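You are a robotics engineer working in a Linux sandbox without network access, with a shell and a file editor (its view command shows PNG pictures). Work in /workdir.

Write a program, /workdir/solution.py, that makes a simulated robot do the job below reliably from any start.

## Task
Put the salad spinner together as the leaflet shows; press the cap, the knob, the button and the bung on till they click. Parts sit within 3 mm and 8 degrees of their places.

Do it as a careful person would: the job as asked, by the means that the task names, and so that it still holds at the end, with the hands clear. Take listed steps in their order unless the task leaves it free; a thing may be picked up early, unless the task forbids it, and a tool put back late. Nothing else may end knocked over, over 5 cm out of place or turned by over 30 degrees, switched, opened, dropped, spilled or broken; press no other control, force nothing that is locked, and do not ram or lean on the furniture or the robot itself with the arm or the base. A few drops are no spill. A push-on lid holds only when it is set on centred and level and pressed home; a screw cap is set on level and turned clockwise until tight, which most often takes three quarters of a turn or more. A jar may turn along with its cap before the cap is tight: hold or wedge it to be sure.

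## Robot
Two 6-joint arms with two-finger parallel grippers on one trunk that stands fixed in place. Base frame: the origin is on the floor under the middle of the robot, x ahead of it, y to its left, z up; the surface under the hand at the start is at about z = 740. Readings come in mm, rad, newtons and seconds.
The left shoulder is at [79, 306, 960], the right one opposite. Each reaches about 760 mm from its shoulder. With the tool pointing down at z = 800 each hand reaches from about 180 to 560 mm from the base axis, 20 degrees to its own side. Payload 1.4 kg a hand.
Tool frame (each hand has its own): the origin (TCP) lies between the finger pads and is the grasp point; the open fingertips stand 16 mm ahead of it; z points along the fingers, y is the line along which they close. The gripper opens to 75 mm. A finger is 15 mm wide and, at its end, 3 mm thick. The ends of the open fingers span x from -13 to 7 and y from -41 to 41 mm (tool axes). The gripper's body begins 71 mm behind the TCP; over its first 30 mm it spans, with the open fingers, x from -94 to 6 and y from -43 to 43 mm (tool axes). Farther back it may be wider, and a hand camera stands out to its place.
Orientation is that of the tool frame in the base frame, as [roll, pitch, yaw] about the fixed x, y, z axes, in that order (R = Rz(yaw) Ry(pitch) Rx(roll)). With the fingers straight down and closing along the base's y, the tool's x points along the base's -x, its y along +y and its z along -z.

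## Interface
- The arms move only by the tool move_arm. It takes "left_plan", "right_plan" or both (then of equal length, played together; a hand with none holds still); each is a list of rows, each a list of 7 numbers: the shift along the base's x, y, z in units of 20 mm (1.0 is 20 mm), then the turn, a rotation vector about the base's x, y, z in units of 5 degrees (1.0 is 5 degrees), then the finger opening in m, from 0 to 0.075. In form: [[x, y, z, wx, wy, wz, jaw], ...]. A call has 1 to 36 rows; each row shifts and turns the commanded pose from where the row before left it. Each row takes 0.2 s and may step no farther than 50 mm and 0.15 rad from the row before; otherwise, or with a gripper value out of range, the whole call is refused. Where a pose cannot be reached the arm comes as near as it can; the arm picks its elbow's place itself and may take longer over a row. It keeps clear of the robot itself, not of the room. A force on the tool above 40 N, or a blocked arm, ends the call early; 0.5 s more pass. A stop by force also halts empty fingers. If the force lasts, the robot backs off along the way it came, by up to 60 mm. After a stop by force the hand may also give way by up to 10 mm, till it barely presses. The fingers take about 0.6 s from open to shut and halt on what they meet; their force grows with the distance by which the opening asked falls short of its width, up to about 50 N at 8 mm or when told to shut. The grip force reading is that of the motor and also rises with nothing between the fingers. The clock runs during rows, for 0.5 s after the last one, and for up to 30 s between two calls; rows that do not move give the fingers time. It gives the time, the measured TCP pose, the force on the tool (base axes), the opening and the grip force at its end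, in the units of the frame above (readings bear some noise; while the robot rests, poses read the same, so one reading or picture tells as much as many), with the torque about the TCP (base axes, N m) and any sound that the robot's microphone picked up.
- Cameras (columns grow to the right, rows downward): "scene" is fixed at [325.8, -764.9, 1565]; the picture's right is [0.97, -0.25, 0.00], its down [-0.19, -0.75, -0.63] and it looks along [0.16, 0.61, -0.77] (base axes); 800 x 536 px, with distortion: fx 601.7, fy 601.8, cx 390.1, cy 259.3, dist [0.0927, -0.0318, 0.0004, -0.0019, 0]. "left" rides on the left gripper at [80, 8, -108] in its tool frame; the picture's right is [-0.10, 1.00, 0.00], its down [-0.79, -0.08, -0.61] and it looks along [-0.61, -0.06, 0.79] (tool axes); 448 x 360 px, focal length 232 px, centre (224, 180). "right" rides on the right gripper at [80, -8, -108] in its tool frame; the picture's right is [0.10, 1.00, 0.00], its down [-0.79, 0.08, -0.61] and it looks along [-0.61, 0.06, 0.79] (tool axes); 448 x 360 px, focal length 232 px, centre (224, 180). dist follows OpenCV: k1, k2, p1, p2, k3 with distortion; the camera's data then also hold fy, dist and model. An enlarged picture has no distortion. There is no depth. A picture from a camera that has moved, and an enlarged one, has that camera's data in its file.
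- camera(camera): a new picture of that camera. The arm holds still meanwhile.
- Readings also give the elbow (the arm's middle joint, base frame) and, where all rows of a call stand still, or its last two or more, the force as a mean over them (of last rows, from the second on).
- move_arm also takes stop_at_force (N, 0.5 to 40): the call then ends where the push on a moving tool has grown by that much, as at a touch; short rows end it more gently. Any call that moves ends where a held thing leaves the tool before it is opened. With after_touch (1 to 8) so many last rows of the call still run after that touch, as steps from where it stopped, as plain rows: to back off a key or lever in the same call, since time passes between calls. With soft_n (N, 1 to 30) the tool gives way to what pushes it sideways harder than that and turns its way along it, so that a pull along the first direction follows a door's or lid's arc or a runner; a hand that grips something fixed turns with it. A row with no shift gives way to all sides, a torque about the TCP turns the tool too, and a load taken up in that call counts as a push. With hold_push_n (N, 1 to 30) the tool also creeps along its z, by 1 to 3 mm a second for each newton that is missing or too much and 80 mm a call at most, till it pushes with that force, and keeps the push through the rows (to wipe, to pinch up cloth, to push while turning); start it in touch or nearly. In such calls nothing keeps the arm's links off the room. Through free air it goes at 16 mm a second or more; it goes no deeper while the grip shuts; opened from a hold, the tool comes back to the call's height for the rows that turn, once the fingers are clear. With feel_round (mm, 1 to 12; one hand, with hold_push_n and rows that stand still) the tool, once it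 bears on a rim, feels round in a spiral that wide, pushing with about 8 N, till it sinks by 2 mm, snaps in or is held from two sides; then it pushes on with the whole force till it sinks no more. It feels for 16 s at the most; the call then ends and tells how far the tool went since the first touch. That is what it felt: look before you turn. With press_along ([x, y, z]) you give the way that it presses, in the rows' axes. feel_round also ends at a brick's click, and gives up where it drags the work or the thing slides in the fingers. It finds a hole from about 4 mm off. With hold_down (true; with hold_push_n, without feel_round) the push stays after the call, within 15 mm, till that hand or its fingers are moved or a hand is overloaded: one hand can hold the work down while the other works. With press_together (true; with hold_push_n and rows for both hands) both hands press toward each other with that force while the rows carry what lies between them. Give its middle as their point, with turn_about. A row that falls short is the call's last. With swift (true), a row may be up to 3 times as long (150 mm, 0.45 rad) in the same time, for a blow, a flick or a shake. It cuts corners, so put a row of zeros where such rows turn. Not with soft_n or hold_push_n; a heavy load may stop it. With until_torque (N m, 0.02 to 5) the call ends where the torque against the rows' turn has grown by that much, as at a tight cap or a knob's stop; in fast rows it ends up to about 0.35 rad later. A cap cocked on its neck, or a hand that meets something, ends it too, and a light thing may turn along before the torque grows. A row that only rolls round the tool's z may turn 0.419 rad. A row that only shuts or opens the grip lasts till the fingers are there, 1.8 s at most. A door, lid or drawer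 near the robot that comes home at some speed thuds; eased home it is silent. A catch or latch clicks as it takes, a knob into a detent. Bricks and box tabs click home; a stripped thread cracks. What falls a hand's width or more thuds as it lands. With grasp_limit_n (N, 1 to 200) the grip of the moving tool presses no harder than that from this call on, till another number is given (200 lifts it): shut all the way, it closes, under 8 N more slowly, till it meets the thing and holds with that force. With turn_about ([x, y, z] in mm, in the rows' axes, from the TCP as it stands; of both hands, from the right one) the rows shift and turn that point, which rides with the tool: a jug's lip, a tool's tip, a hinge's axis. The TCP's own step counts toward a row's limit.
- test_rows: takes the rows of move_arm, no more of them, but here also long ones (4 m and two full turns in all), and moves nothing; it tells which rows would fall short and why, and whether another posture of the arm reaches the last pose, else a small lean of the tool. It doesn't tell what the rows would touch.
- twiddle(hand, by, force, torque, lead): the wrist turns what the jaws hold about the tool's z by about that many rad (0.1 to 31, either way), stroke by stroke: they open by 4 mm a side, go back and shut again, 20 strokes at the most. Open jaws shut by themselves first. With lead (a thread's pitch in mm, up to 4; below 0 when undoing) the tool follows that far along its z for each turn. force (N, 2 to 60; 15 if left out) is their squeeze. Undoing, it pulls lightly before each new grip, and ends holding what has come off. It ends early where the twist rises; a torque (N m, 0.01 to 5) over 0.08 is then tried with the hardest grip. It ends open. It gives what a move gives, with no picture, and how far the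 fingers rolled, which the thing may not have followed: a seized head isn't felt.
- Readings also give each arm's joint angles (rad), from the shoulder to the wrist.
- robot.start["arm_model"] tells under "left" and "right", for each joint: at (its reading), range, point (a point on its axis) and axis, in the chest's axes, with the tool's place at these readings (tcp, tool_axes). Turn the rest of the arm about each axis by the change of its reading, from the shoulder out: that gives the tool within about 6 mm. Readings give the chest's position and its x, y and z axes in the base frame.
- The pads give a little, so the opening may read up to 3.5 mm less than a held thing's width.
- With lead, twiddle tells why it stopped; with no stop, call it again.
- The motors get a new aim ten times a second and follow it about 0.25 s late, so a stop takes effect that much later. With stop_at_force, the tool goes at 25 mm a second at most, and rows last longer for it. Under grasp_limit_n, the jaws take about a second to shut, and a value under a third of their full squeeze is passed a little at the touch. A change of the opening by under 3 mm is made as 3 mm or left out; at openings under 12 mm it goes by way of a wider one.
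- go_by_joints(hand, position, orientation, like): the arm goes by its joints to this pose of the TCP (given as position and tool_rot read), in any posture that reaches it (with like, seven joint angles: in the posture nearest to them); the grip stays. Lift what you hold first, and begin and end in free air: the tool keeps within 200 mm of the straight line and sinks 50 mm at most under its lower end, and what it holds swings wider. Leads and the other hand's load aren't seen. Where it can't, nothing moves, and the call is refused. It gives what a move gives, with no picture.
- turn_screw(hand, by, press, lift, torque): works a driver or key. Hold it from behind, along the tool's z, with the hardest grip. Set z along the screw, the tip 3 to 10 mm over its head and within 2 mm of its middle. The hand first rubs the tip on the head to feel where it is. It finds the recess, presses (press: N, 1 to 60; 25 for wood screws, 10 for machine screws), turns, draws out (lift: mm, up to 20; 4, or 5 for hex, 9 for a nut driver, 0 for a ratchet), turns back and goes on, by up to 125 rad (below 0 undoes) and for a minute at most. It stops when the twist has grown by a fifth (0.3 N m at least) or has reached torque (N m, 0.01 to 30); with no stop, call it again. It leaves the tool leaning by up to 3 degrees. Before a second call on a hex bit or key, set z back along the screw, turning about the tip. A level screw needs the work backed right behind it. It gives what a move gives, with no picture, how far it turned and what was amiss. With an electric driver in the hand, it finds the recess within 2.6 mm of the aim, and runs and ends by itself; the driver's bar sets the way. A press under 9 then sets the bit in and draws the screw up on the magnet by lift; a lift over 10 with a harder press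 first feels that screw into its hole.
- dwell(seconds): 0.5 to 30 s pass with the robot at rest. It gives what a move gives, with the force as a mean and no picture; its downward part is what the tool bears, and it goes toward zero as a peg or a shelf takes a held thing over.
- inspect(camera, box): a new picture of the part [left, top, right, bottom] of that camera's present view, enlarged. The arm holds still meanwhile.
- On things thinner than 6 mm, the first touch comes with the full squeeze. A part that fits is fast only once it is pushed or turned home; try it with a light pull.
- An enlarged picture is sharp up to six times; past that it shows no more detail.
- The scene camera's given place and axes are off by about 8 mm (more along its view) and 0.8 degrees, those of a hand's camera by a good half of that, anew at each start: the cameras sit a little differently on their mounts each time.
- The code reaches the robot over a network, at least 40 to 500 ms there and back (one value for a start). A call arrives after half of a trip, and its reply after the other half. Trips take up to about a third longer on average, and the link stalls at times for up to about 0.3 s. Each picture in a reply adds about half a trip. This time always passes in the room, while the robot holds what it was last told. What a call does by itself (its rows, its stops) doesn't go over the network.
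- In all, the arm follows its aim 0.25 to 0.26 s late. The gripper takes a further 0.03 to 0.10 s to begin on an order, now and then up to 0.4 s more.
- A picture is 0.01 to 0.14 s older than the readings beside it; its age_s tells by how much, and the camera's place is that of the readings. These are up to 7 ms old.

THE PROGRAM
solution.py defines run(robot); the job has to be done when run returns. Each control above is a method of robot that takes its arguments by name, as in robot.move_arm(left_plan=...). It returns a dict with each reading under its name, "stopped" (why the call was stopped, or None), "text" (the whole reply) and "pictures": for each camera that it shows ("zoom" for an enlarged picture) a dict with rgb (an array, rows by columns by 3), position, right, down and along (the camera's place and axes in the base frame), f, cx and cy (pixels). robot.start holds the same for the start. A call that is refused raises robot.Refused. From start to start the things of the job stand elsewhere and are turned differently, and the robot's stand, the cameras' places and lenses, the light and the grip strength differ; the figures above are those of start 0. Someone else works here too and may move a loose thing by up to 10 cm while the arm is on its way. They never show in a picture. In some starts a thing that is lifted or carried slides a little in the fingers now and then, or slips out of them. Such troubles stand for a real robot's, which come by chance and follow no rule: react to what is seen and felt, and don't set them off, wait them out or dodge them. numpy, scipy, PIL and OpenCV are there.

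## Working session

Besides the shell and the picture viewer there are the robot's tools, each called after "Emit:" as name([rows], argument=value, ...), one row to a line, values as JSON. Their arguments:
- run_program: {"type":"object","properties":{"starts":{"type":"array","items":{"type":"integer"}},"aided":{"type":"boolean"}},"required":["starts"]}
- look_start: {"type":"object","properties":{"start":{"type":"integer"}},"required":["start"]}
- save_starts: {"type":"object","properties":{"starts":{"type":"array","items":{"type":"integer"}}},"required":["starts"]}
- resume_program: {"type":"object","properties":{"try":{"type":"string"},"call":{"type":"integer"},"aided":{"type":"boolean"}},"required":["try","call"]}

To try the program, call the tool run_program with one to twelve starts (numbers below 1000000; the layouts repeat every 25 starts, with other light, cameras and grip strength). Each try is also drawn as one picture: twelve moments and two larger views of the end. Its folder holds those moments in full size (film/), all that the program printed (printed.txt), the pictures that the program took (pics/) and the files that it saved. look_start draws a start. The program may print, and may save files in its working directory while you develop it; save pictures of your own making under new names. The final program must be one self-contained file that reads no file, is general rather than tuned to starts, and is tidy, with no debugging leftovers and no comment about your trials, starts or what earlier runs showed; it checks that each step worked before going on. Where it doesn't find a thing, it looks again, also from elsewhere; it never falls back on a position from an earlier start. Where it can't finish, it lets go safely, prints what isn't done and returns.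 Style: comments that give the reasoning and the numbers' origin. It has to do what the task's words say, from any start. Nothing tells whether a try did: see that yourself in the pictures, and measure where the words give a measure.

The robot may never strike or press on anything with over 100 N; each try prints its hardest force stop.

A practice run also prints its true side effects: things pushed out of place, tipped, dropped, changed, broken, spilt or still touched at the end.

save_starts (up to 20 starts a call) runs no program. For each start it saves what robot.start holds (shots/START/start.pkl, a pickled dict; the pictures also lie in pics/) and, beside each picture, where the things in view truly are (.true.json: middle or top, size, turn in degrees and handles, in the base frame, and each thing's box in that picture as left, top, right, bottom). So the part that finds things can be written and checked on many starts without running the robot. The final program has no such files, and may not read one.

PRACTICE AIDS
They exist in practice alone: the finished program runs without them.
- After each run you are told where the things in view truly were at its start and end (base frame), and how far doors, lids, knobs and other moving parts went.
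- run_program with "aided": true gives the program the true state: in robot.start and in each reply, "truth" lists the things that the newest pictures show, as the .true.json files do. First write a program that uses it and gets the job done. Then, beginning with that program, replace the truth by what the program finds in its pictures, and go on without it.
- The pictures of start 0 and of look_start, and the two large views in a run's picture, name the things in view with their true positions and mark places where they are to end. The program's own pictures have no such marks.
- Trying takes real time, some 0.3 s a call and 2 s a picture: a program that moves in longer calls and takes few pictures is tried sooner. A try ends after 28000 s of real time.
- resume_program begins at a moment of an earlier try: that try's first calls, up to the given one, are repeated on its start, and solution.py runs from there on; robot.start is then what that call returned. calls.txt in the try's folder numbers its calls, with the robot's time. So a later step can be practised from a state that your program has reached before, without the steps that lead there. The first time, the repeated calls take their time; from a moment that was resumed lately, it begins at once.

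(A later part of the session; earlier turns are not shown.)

View /workdir/tmp/m.png

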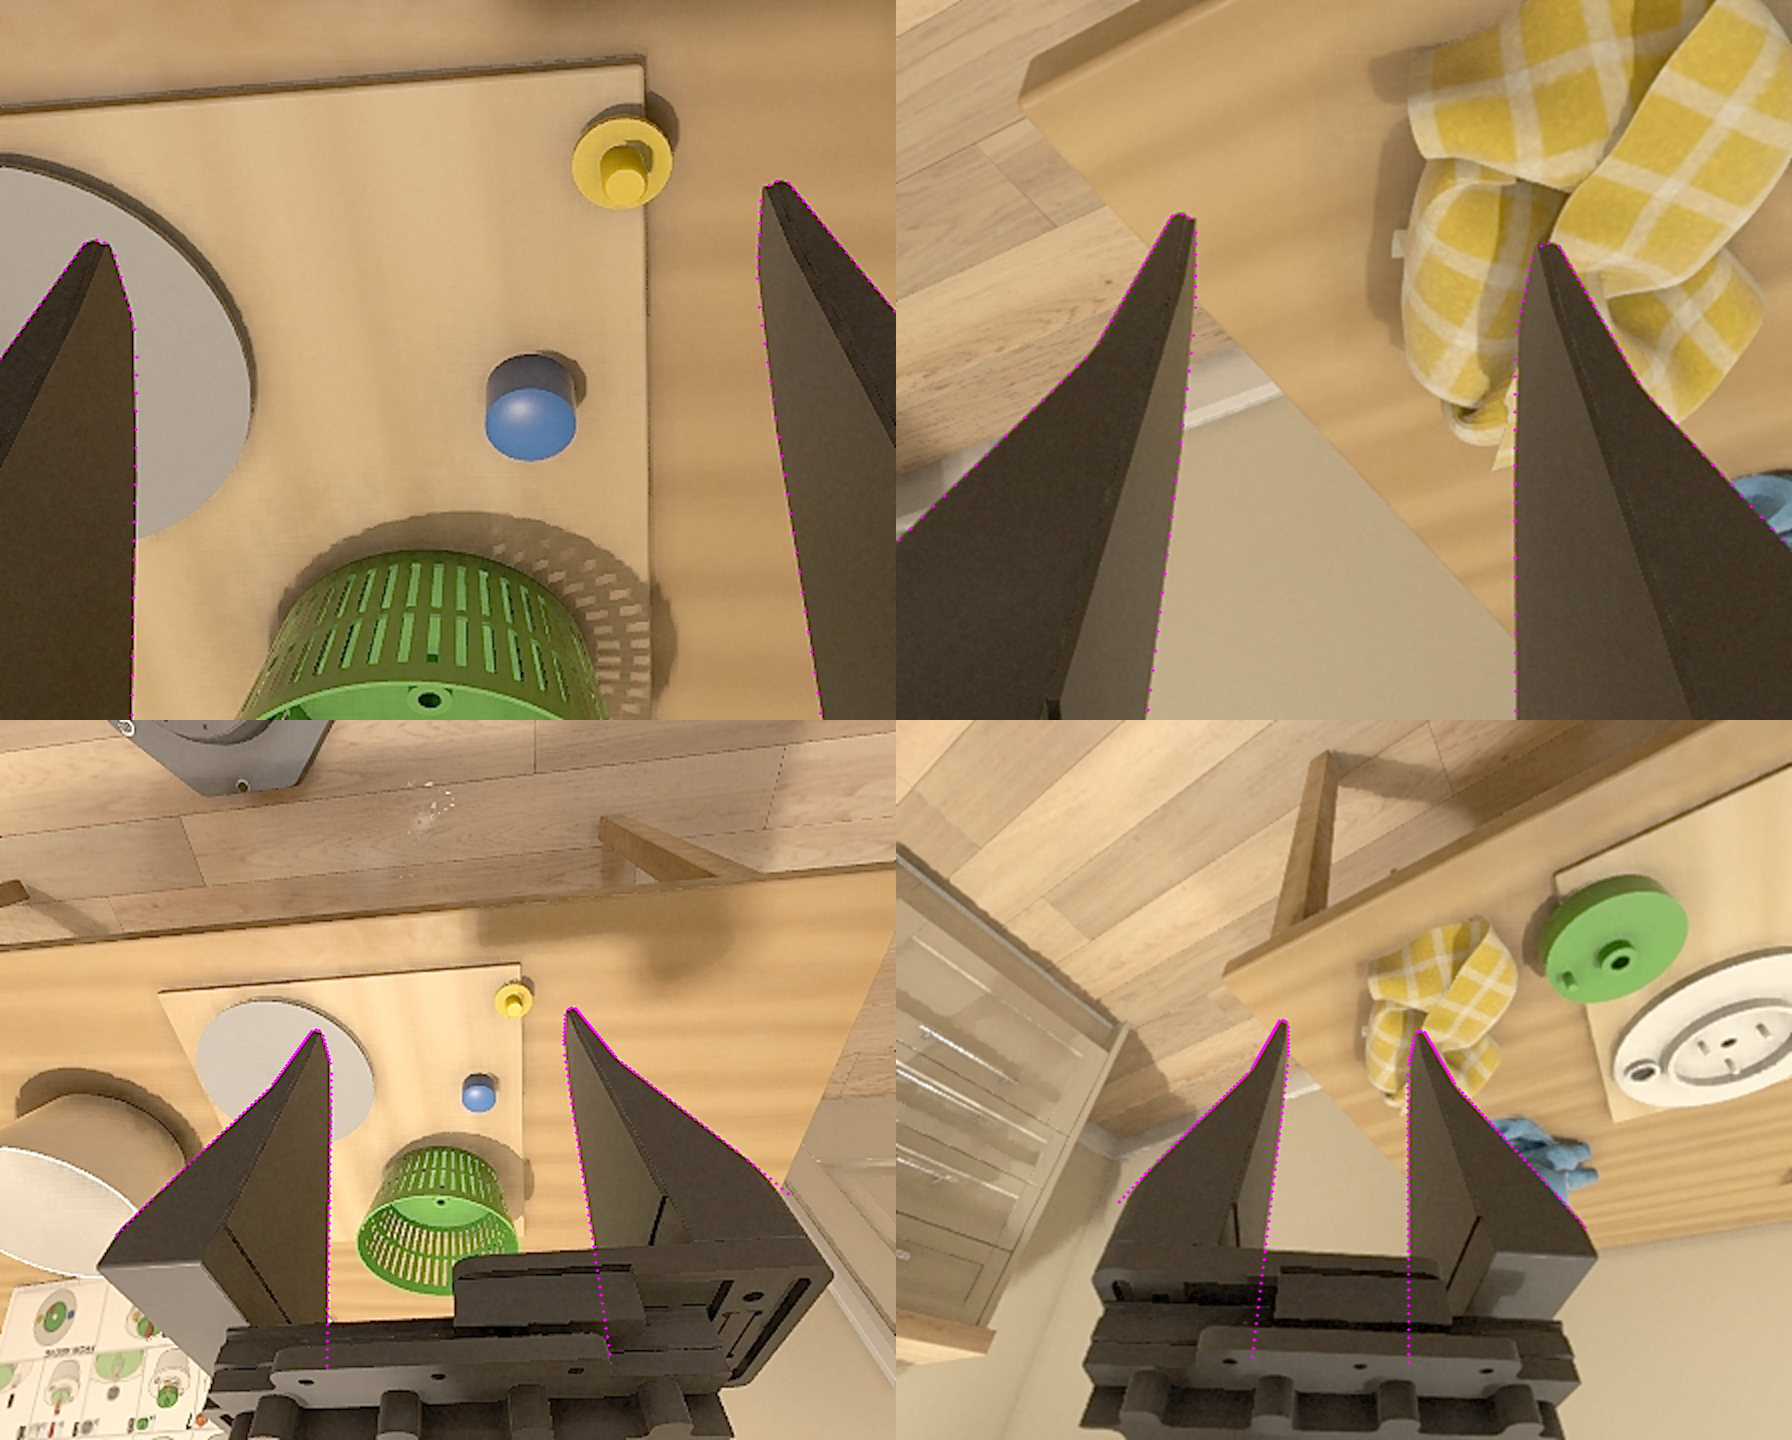

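```bash
cd /workdir; ls; ls dev runs; wc -l dev/*.py; cat dev/base.py
```

```text
dev
pics
runs
shots
solution.py
start0
tmp
dev:
__pycache__
ba.py
base.py
camfit.py
errfit.py
errfit2.py
fingerfit.py
mont.py
shapes0.py
vis.py

runs:
001_start0
004_start0
005_start1
006_start1
007_start26
007_start30
007_start5
   67 dev/ba.py
   76 dev/base.py
   51 dev/camfit.py
   49 dev/errfit.py
   26 dev/errfit2.py
   52 dev/fingerfit.py
   13 dev/mont.py
   34 dev/shapes0.py
  124 dev/vis.py
  492 total
import numpy as np, time, pickle, json
from scipy.spatial.transform import Rotation as Rot
from PIL import Image
def rotv(v): return Rot.from_rotvec(np.asarray(v,float)).as_matrix()
def logr(R): return Rot.from_matrix(R).as_rotvec()
def rpy(a): return Rot.from_euler('xyz',a).as_matrix()
def unit(v): v=np.asarray(v,float); return v/np.linalg.norm(v)
DOWN=np.diag([-1.,1,-1])
def tool(head,tilt,roll=0):
    """heading (deg, about z), tilt outward (deg), roll about tool z"""
    return rotv([0,0,np.radians(head)])@rotv([0,-np.radians(tilt),0])@DOWN@rotv([0,0,np.radians(roll)])
class Arm:
    def __init__(s,robot,side,start=None):
        s.r=robot; s.side=side; st=start or robot.start
        s.read(st); s.cp=s.p.copy(); s.cR=s.R.copy(); s.jaw=s.width/1000
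        if 'arm_model' in st:
            m=st['arm_model'][side]; k=[0,1,3,4,5,6]
            s.at=np.array(m['at'])[k]; s.rng=np.array(m['range'])[k]
            s.pt=np.array(m['point'])[k]+[0,0,960]; s.ax=np.array([unit(a) for a in np.array(m['axis'])[k]])
            s.tcp=np.array(m['tcp'])+[0,0,960]; s.tR=Rot.from_matrix(np.array(m['tool_axes']).T).as_matrix()
    def read(s,r):
        h=s.side; s.last=r
        s.p=np.array(r[h+'_position']); s.R=rpy(r[h+'_tool_rot']); s.F=np.array(r[h+'_contact_force'])
        s.width=r[h+'_width']; s.q=np.array(r[h+'_joint angles'])[[0,1,3,4,5,6]]
    def fk(s,q):
        R=np.eye(3); t=np.zeros(3); A=[];P=[]
        for i in range(6):
            A.append(R@s.ax[i]); P.append(R@s.pt[i]+t)
            Ri=rotv(s.ax[i]*(q[i]-s.at[i])); t=t+R@(s.pt[i]-Ri@s.pt[i]); R=R@Ri
        p=R@s.tcp+t; A=np.array(A);P=np.array(P)
        return p,R@s.tR,np.vstack([np.cross(A,p-P).T,A.T])
    def go(s,p=None,R=None,jaw=None,step=30,astep=0.12,hold=0,**k):
        p=s.cp if p is None else np.asarray(p,float); R=s.cR if R is None else R
        if jaw is not None: s.jaw=jaw/1000
        d=p-s.cp; w=logr(R@s.cR.T)
        n=int(max(1,np.ceil(np.linalg.norm(d)/step),np.ceil(np.linalg.norm(w)/astep)))
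        rows=[list(d/n/20)+list(np.degrees(w)/n/5)+[s.jaw]]*n+[[0]*6+[s.jaw]]*hold
        while rows:
            r=s.r.move_arm(**{s.side+'_plan':rows[:36]},**k); rows=rows[36:]; s.read(r)
            if r['stopped']:
                print('STOP',r['stopped']); s.cp=s.p.copy(); s.cR=s.R.copy(); return r
        s.cp=p.copy(); s.cR=R.copy(); return r
    def say(s,tag=''):
        print(tag,s.side,'p',s.p,'dp',np.round(s.p-s.cp,1),'dR',np.round(np.degrees(logr(s.R@s.cR.T)),2),'F',s.F,'w',s.width,'q',s.q)
def proj(pic,P):
    d=np.asarray(P,float)-pic['position']; z=d@pic['along']
    return np.stack([pic['cx']+pic['f']*(d@pic['right'])/z,pic['cy']+pic['f']*(d@pic['down'])/z],-1)
def save(name,pic,**extra):
    Image.fromarray(pic['rgb']).save(name+'.png'); pickle.dump(dict(pic,**extra),open(name+'.pkl','wb'))

LIM=np.array([[-2.583,3.019],[-1.536,2.059],[0.035,3.054],[-1.536,1.536],[0.035,3.107],[-2.059,2.059]])
def ik(side,p,R):
    s=1 if side=='left' else -1
    W=p-R@np.array([44.,0,165.5])-[60,300*s,960]
    a=np.arctan2(W[1],W[0]); e=np.array([np.cos(a),np.sin(a),0]); n=np.array([-e[1],e[0],0])
    z=R[:,2]; phi=np.arctan2(z@e,z[2])%(2*np.pi)   # hand link pitch from vertical up
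    j6=np.arccos(np.clip(-(z@n),-1,1))
    r=np.hypot(W[0],W[1])-20-74*np.sin(phi); h=W[2]-74*np.cos(phi)
    d=np.hypot(r,h); c=(d*d-264**2-252.2**2)/(2*264*252.2)
    if abs(c)>1: return None
    b=np.arccos(c); j2=np.arctan2(r,h)-np.arctan2(252.2*np.sin(b),264+252.2*np.cos(b))
    j4=b+0.2402; j5=phi-j2-j4
    x0=e*np.cos(phi)-np.array([0,0,1])*np.sin(phi)
    j7=np.arctan2(np.cross(x0,R[:,0])@z,x0@R[:,0])
    return np.array([-s*a,j2,j4,j5,np.pi/2+s*(np.pi/2-j6) if False else (j6 if s>0 else np.pi-j6),-s*j7])

SH={'left':np.array([60,300.]),'right':np.array([60,-300.])}
def margin(side,p,R):
    q=ik(side,np.asarray(p,float),R)
    if q is None: return -1
    return min(np.min(q-LIM[:,0]),np.min(LIM[:,1]-q),q[2]-0.55)
def radial(side,P): d=np.asarray(P)[:2]-SH[side]; return np.degrees(np.arctan2(d[1],d[0]))
def viewpose(side,P,dist,head,tilt,off=37.6):
    R=tool(head,tilt); d=np.array([-np.sin(np.radians(off)),0,np.cos(np.radians(off))])
    cam=np.array([80,8 if side=='left' else -8,-108.])
    return np.asarray(P,float)-R@(cam+dist*d),R
```

```bash
cd /workdir; cat dev/vis.py dev/shapes0.py
```

```text
import numpy as np, cv2
from scipy.spatial.transform import Rotation as Rot
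def rotv(v): return cv2.Rodrigues(np.asarray(v,float).reshape(3,1))[0]
def logr(R): return Rot.from_matrix(R).as_rotvec()
def unit(v): v=np.asarray(v,float); return v/np.linalg.norm(v)
def pose(p=(0,0,0),R=None):
    T=np.eye(4); T[:3,3]=p
    if R is not None: T[:3,:3]=R
    return T
def inv(T): return pose(-T[:3,:3].T@T[:3,3],T[:3,:3].T)
def put(T,P): return np.asarray(P,float)@T[:3,:3].T+T[:3,3]

class Shape:
    """solids: (x, y, profile); profile runs from the bottom, up the outside, over the top."""
    def __init__(s,*solids):
        seg=[];cir=[]
        for x,y,prof in solids:
            p=np.array(prof,float); d=np.diff(p,axis=0); L=np.hypot(*d.T); n=np.c_[d[:,1],-d[:,0]]/L[:,None]
            seg+=[(x,y,*p[i],*p[i+1],*n[i]) for i in range(len(d))]
            closed=np.allclose(p[0],p[-1])
            for i in range(len(p)-closed):
                if p[i,0]<=0: continue
                a,b=(n[i-1] if i or closed else n[0]),n[min(i,len(n)-1)]
                if i in(0,len(p)-1) and not closed: cir.append((x,y,*p[i],*a,*a,0)); continue
                turn=np.arctan2(a[0]*b[1]-a[1]*b[0],a@b)
                if abs(turn)>0.35: cir.append((x,y,*p[i],*a,*b,turn))
        s.seg=np.array(seg); s.cir=np.array(cir)
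        s.radius=np.max(np.hypot(s.seg[:,0],s.seg[:,1])+np.maximum(s.seg[:,2],s.seg[:,4]))
        s.height=s.seg[:,[3,5]].max()
    def blocks(s,P,c):
        """whether the lines from the points P to the eye c cut the shape (all in its frame)"""
        g=s.seg; D=c-P; D/=np.linalg.norm(D,axis=1)[:,None]
        x=P[:,0,None]-g[:,0]; y=P[:,1,None]-g[:,1]; z=P[:,2,None]-g[:,3]
        dx,dy,dz=D[:,0,None],D[:,1,None],D[:,2,None]; H=g[:,5]-g[:,3]; flat=np.abs(H)<1e-6
        with np.errstate(all='ignore'):
            k=(g[:,4]-g[:,2])/np.where(flat,1,H); r=g[:,2]+k*z
            A=dx*dx+dy*dy-(k*dz)**2; B=x*dx+y*dy-r*k*dz; C=x*x+y*y-r*r
            q=np.sqrt(B*B-A*C); hit=np.zeros(x.shape,bool)
            for t in((-B-q)/A,(-B+q)/A):
                f=(z+t*dz)/H; hit|=(t>0)&(f>=0)&(f<=1)&~flat
            t=-z/dz; rr=np.hypot(x+t*dx,y+t*dy)
            hit|=flat&(t>0)&((rr-g[:,2])*(rr-g[:,4])<=0)
        return hit.any(1)
    def edges(s,c,step,ids=False):
        """points, tangents, outward normals of the creases and outlines seen from c"""
        g=s.cir; n=np.clip(2*np.pi*g[:,2]/step,10,160).astype(int); i=np.repeat(np.arange(len(g)),n)
        a=np.concatenate([np.arange(k)*2*np.pi/k for k in n]); g=g[i]
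        e=np.c_[np.cos(a),np.sin(a),0*a]; Z=np.array([0,0,1.])
        P=e*g[:,2:3]+g[:,[0,1,3]]; T=np.c_[-e[:,1],e[:,0],0*a]
        Na=e*g[:,4:5]+Z*g[:,5:6]; Nb=e*g[:,6:7]+Z*g[:,7:8]
        V=c-P; V/=np.linalg.norm(V,axis=1)[:,None]; fa=(Na*V).sum(1); fb=(Nb*V).sum(1)
        ok=np.where(g[:,8]>0,(fa>0)|(fb>0),(fa>0)&(fb>0))
        N=Na+Nb; rim=(fa>0)!=(fb>0); I=np.c_[0*a,i,a,0*a]
        out=[(P[ok],T[ok],N[ok],rim[ok],I[ok])]
        for j,(x,y,r0,z0,r1,z1,nr,nz) in enumerate(s.seg):
            rho=np.hypot(c[0]-x,c[1]-y)
            if nr<0.05: continue
            k=(r0-nz*(c[2]-z0)/nr)/max(rho,1e-6)
            if abs(k)>=1: continue
            m=int(np.clip(np.hypot(r1-r0,z1-z0)/step,1,40)); f=((np.arange(m)+.5)/m)[:,None]
            for a in np.arctan2(c[1]-y,c[0]-x)+np.arccos(k)*np.array([-1,1]):
                e=np.array([np.cos(a),np.sin(a),0]); d=e*(r1-r0)+Z*(z1-z0); o=np.ones((m,1))
                out.append((e*r0+[x,y,z0]+f*d,o*unit(d),o*(e*nr+Z*nz),np.ones(m,bool),np.c_[o,o*j,o*a,f]))
        P,T,N,rim,I=(np.concatenate(k) for k in zip(*out))
        ok=~s.blocks(P+0.15*N,c)
        return (P[ok],T[ok],N[ok],rim[ok])+((I[ok],) if ids else ())
    def at(s,I):
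        k=I[:,1].astype(int); c=I[:,0]==0; g=s.cir[np.where(c,k,0)]; h=s.seg[np.where(c,0,k)]; f=I[:,3]
        x=np.where(c,g[:,0],h[:,0]); y=np.where(c,g[:,1],h[:,1])
        r=np.where(c,g[:,2],h[:,2]+f*(h[:,4]-h[:,2])); z=np.where(c,g[:,3],h[:,3]+f*(h[:,5]-h[:,3]))
        return np.c_[x+r*np.cos(I[:,2]),y+r*np.sin(I[:,2]),z]

class View:
    def __init__(s,pic):
        s.rgb=pic['rgb']; s.f=pic['f']; s.c=np.array([pic['cx'],pic['cy']]); s.h,s.w=s.rgb.shape[:2]
        s.T=pose(pic['position'],Rot.from_matrix(np.c_[pic['right'],pic['down'],pic['along']]).as_matrix())
        if 'dist' in pic:
            K=np.array([[s.f,0,s.c[0]],[0,pic['fy'],s.c[1]],[0,0,1]]); K2=K.copy(); K2[1,1]=s.f
            s.rgb=cv2.undistort(s.rgb,K,np.array(pic['dist'],float),None,K2)
        L=np.log(s.rgb.astype(np.float32)+25)
        s.img=np.dstack([L.mean(2),1.5*(L[...,0]-L[...,1]),L[...,1]-L[...,2]]); s.blur={}
    def px(s,Pc): return Pc[...,:2]/Pc[...,2:]*s.f+s.c-PIX0
    def smooth(s,sig):
        if sig not in s.blur: s.blur[sig]=cv2.GaussianBlur(s.img,(0,0),sig)
        return s.blur[sig]
    def profiles(s,u,n,reach,sig):
        """edge strength along the normals n through the pixels u, in half-pixel steps"""
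        k=np.arange(-reach-1,reach+1.01,0.5); t=np.c_[-n[:,1],n[:,0]]; acc=0
        for o in(-1.5*sig,0,1.5*sig):
            q=((u+o*t)[:,None]+k[None,:,None]*n[:,None]).astype(np.float32)
            acc=acc+cv2.remap(s.smooth(sig),q[...,0],q[...,1],cv2.INTER_CUBIC,borderMode=cv2.BORDER_REPLICATE)
        return k[1:-1],np.linalg.norm(acc[:,2:]-acc[:,:-2],axis=2)/3*sig
PIX0=0.5
def project(v,M,P,T):
    """pixels, unit normals in the picture, camera-frame points; M: object in the camera"""
    Pc=put(M,P); u=v.px(Pc); t=v.px(Pc+0.05*T@M[:3,:3].T)-u
    t/=np.linalg.norm(t,axis=1)[:,None]+1e-12
    return u,np.c_[t[:,1],-t[:,0]],Pc
def inside(v,u,Pc,m=3): return (Pc[:,2]>20)&(u[:,0]>m)&(u[:,0]<v.w-1-m)&(u[:,1]>m)&(u[:,1]<v.h-1-m)
def find_edges(v,u,n,reach,sig):
    k,G=v.profiles(u,n,reach,sig)
    a,b,c=G[:,:-2],G[:,1:-1],G[:,2:]
    peak=(b>=a)&(b>c); w=b*b/(b*b+0.02**2)
    score=np.where(peak,np.sqrt(b)*w*np.exp(-0.5*(k[1:-1]/(0.6*reach))**2),0)
    j=score.argmax(1); i=np.arange(len(u)); a,b,c=a[i,j],b[i,j],c[i,j]
    d=k[1:-1][j]+0.25*(a-c)/np.minimum(a-2*b+c,-1e-9)
    good=score[i,j]>0
    return np.where(good,d,0),w[i,j]*good
def draw(v,items,scale=2,img=None):
    im=cv2.resize(v.rgb,None,fx=scale,fy=scale,interpolation=cv2.INTER_CUBIC)[...,::-1].copy() if img is None else img
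    for sh,M in items:
        c=inv(M)[:3,3]; P,T,N,rim=sh.edges(c,max(0.3,4*np.linalg.norm(M[:3,3])/v.f))
        u,n,Pc=project(v,M,P,T); ok=inside(v,u,Pc,0)
        for p in (u[ok]+.5)*scale-.5: cv2.circle(im,(int(p[0]*16),int(p[1]*16)),14,(255,0,255),-1,cv2.LINE_AA,4)
    return im
def shift_search(v,u,n,reach,sig):
    """the shift (px) that lays the points u with normals n best on edges"""
    I=v.smooth(sig); gx=cv2.Sobel(I,-1,1,0,scale=sig/8); gy=cv2.Sobel(I,-1,0,1,scale=sig/8)
    xx,xy,yy=(gx*gx).sum(2),(gx*gy).sum(2),(gy*gy).sum(2); m=xx+yy+0.02**2
    A=np.pad((xx-yy)/m,reach); B=np.pad(2*xy/m,reach); S=np.zeros((2*reach+1,)*2,np.float32)
    for (x,y),(a,b) in zip(np.round(u).astype(int),n):
        S+=(a*a-b*b)*A[y:y+2*reach+1,x:x+2*reach+1]+2*a*b*B[y:y+2*reach+1,x:x+2*reach+1]
    j=np.unravel_index(S.argmax(),S.shape)
    return np.array([j[1],j[0]])-reach,S.max()/max(len(u),1)
import numpy as np
from vis import Shape
PAR={
'spinner bowl':dict(rb=71,R=90,H=100,ri=87,rf=68.5,zf=5,rboss=18.8,zboss=7,rp=3.5,zp=22),
'spinner basket':dict(rb=62,R=78,H=78,ri=75.8,rf=60.5,zf=4,rh=9,zh=20,hole=4.3),
'drive plate':dict(R=79,z0=5.3,z1=8.3,rs=6,H=74),
'spinner lid':dict(R=95,z1=11,ro=53,ri=48,zr=22,hole=6.4,pr=25.5,rp=3,zp=27,bx=-73,bo=11,bi=6.3,zb=25,gx=73,go=14.5,gi=11,zg=18),
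'small gear':dict(R=10,z1=10,rh=9,H=19,hole=6.4),
'planet gear':dict(R=14.5,z1=10,rh=7,H=19,hole=3.4),
'crank wheel':dict(R=47,z1=25,rh=12,zh=33,hole=6.6,px=33,rp=3.6,H=41),
'spacer collar':dict(R=11,H=9,hole=6.5),
'brake plunger':dict(R=6,H=23),
'centre cap':dict(R=12,z1=12,r2=7,z2=14.2,H=15),
'crank knob':dict(rs=8,z1=17,R=11.5,z2=29,z3=42,r4=7,z4=47.5,H=49,hole=4.5),
'brake button':dict(R=15,z1=20,r2=9,z2=22,H=23),
'bung':dict(r0=9,r1=11,z0=6,R=14.5,z1=9,rs=6.3,z2=22,H=23),
}
def make(name,**k):
    p=type('P',(),dict(PAR[name],**k))
    one=lambda *pr:Shape((0,0,pr))
    if name=='spinner bowl': return one((0,0),(p.rb,0),(p.R,p.H),(p.ri,p.H),(p.rf,p.zf),(p.rboss,p.zf),(p.rboss,p.zboss),(p.rp,p.zboss),(p.rp,p.zp),(0,p.zp))
    if name=='spinner basket': return one((p.hole,0),(p.rb,0),(p.R,p.H),(p.ri,p.H),(p.rf,p.zf),(p.rh,p.zf),(p.rh,p.zh),(p.hole,p.zh),(p.hole,0))
    if name=='drive plate': return one((0,0),(72,0),(72,p.z0),(p.R,p.z0),(p.R,p.z1),(p.rs,p.z1),(p.rs,p.H-1),(p.rs-1,p.H),(0,p.H))
    if name=='spinner lid':
        pins=[(p.pr*np.cos(a),p.pr*np.sin(a),[(p.rp,p.z1),(p.rp,p.zp-.7),(p.rp-.7,p.zp),(0,p.zp)]) for a in np.radians([90,210,330])]
        return Shape((0,0,[(p.hole,p.z1-3),(p.R-3,p.z1-3),(p.R-3,0),(p.R,0),(p.R,p.z1),(p.ro,p.z1),(p.ro,p.zr),(p.ri,p.zr),(p.ri,p.z1),(p.hole,p.z1),(p.hole,p.z1-3)]),*pins,
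          (p.bx,0,[(p.bo,p.z1),(p.bo,p.zb),(p.bi,p.zb),(p.bi,p.z1)]),(p.gx,0,[(p.go,p.z1),(p.go,p.zg),(p.gi,p.zg),(p.gi,p.z1)]))
    if name in('small gear','planet gear'): return one((p.hole,0),(p.R,0),(p.R,p.z1),(p.rh,p.z1),(p.rh,p.H),(p.hole,p.H),(p.hole,0))
    if name=='crank wheel': return Shape((0,0,[(p.hole,0),(p.R,0),(p.R,p.z1),(p.rh,p.z1),(p.rh,p.zh),(p.hole,p.zh),(p.hole,0)]),(p.px,0,[(p.rp,p.z1),(p.rp,p.H-1),(p.rp-1,p.H),(0,p.H)]))
    if name=='spacer collar': return one((p.hole,0),(p.R,0),(p.R,p.H),(p.hole,p.H),(p.hole,0))
    if name=='brake plunger': return one((0,0),(p.R,0),(p.R,p.H),(0,p.H))
    if name in('centre cap','brake button'): return one((0,0),(p.R,0),(p.R,p.z1),(p.r2,p.z2),(p.r2/2,p.H-(p.H-p.z2)/4),(0,p.H))
    if name=='crank knob': return one((0,17),(p.hole,17),(p.hole,0),(p.rs,0),(p.rs,p.z1),(p.R,p.z2),(p.R,p.z3),(p.r4,p.z4),(0,p.H))
    if name=='bung': return one((0,0),(p.r0,0),(p.r1,p.z0),(p.R,p.z0),(p.R,p.z1),(p.rs,p.z1),(p.rs,p.z2),(p.rs-1,p.H),(0,p.H))
```

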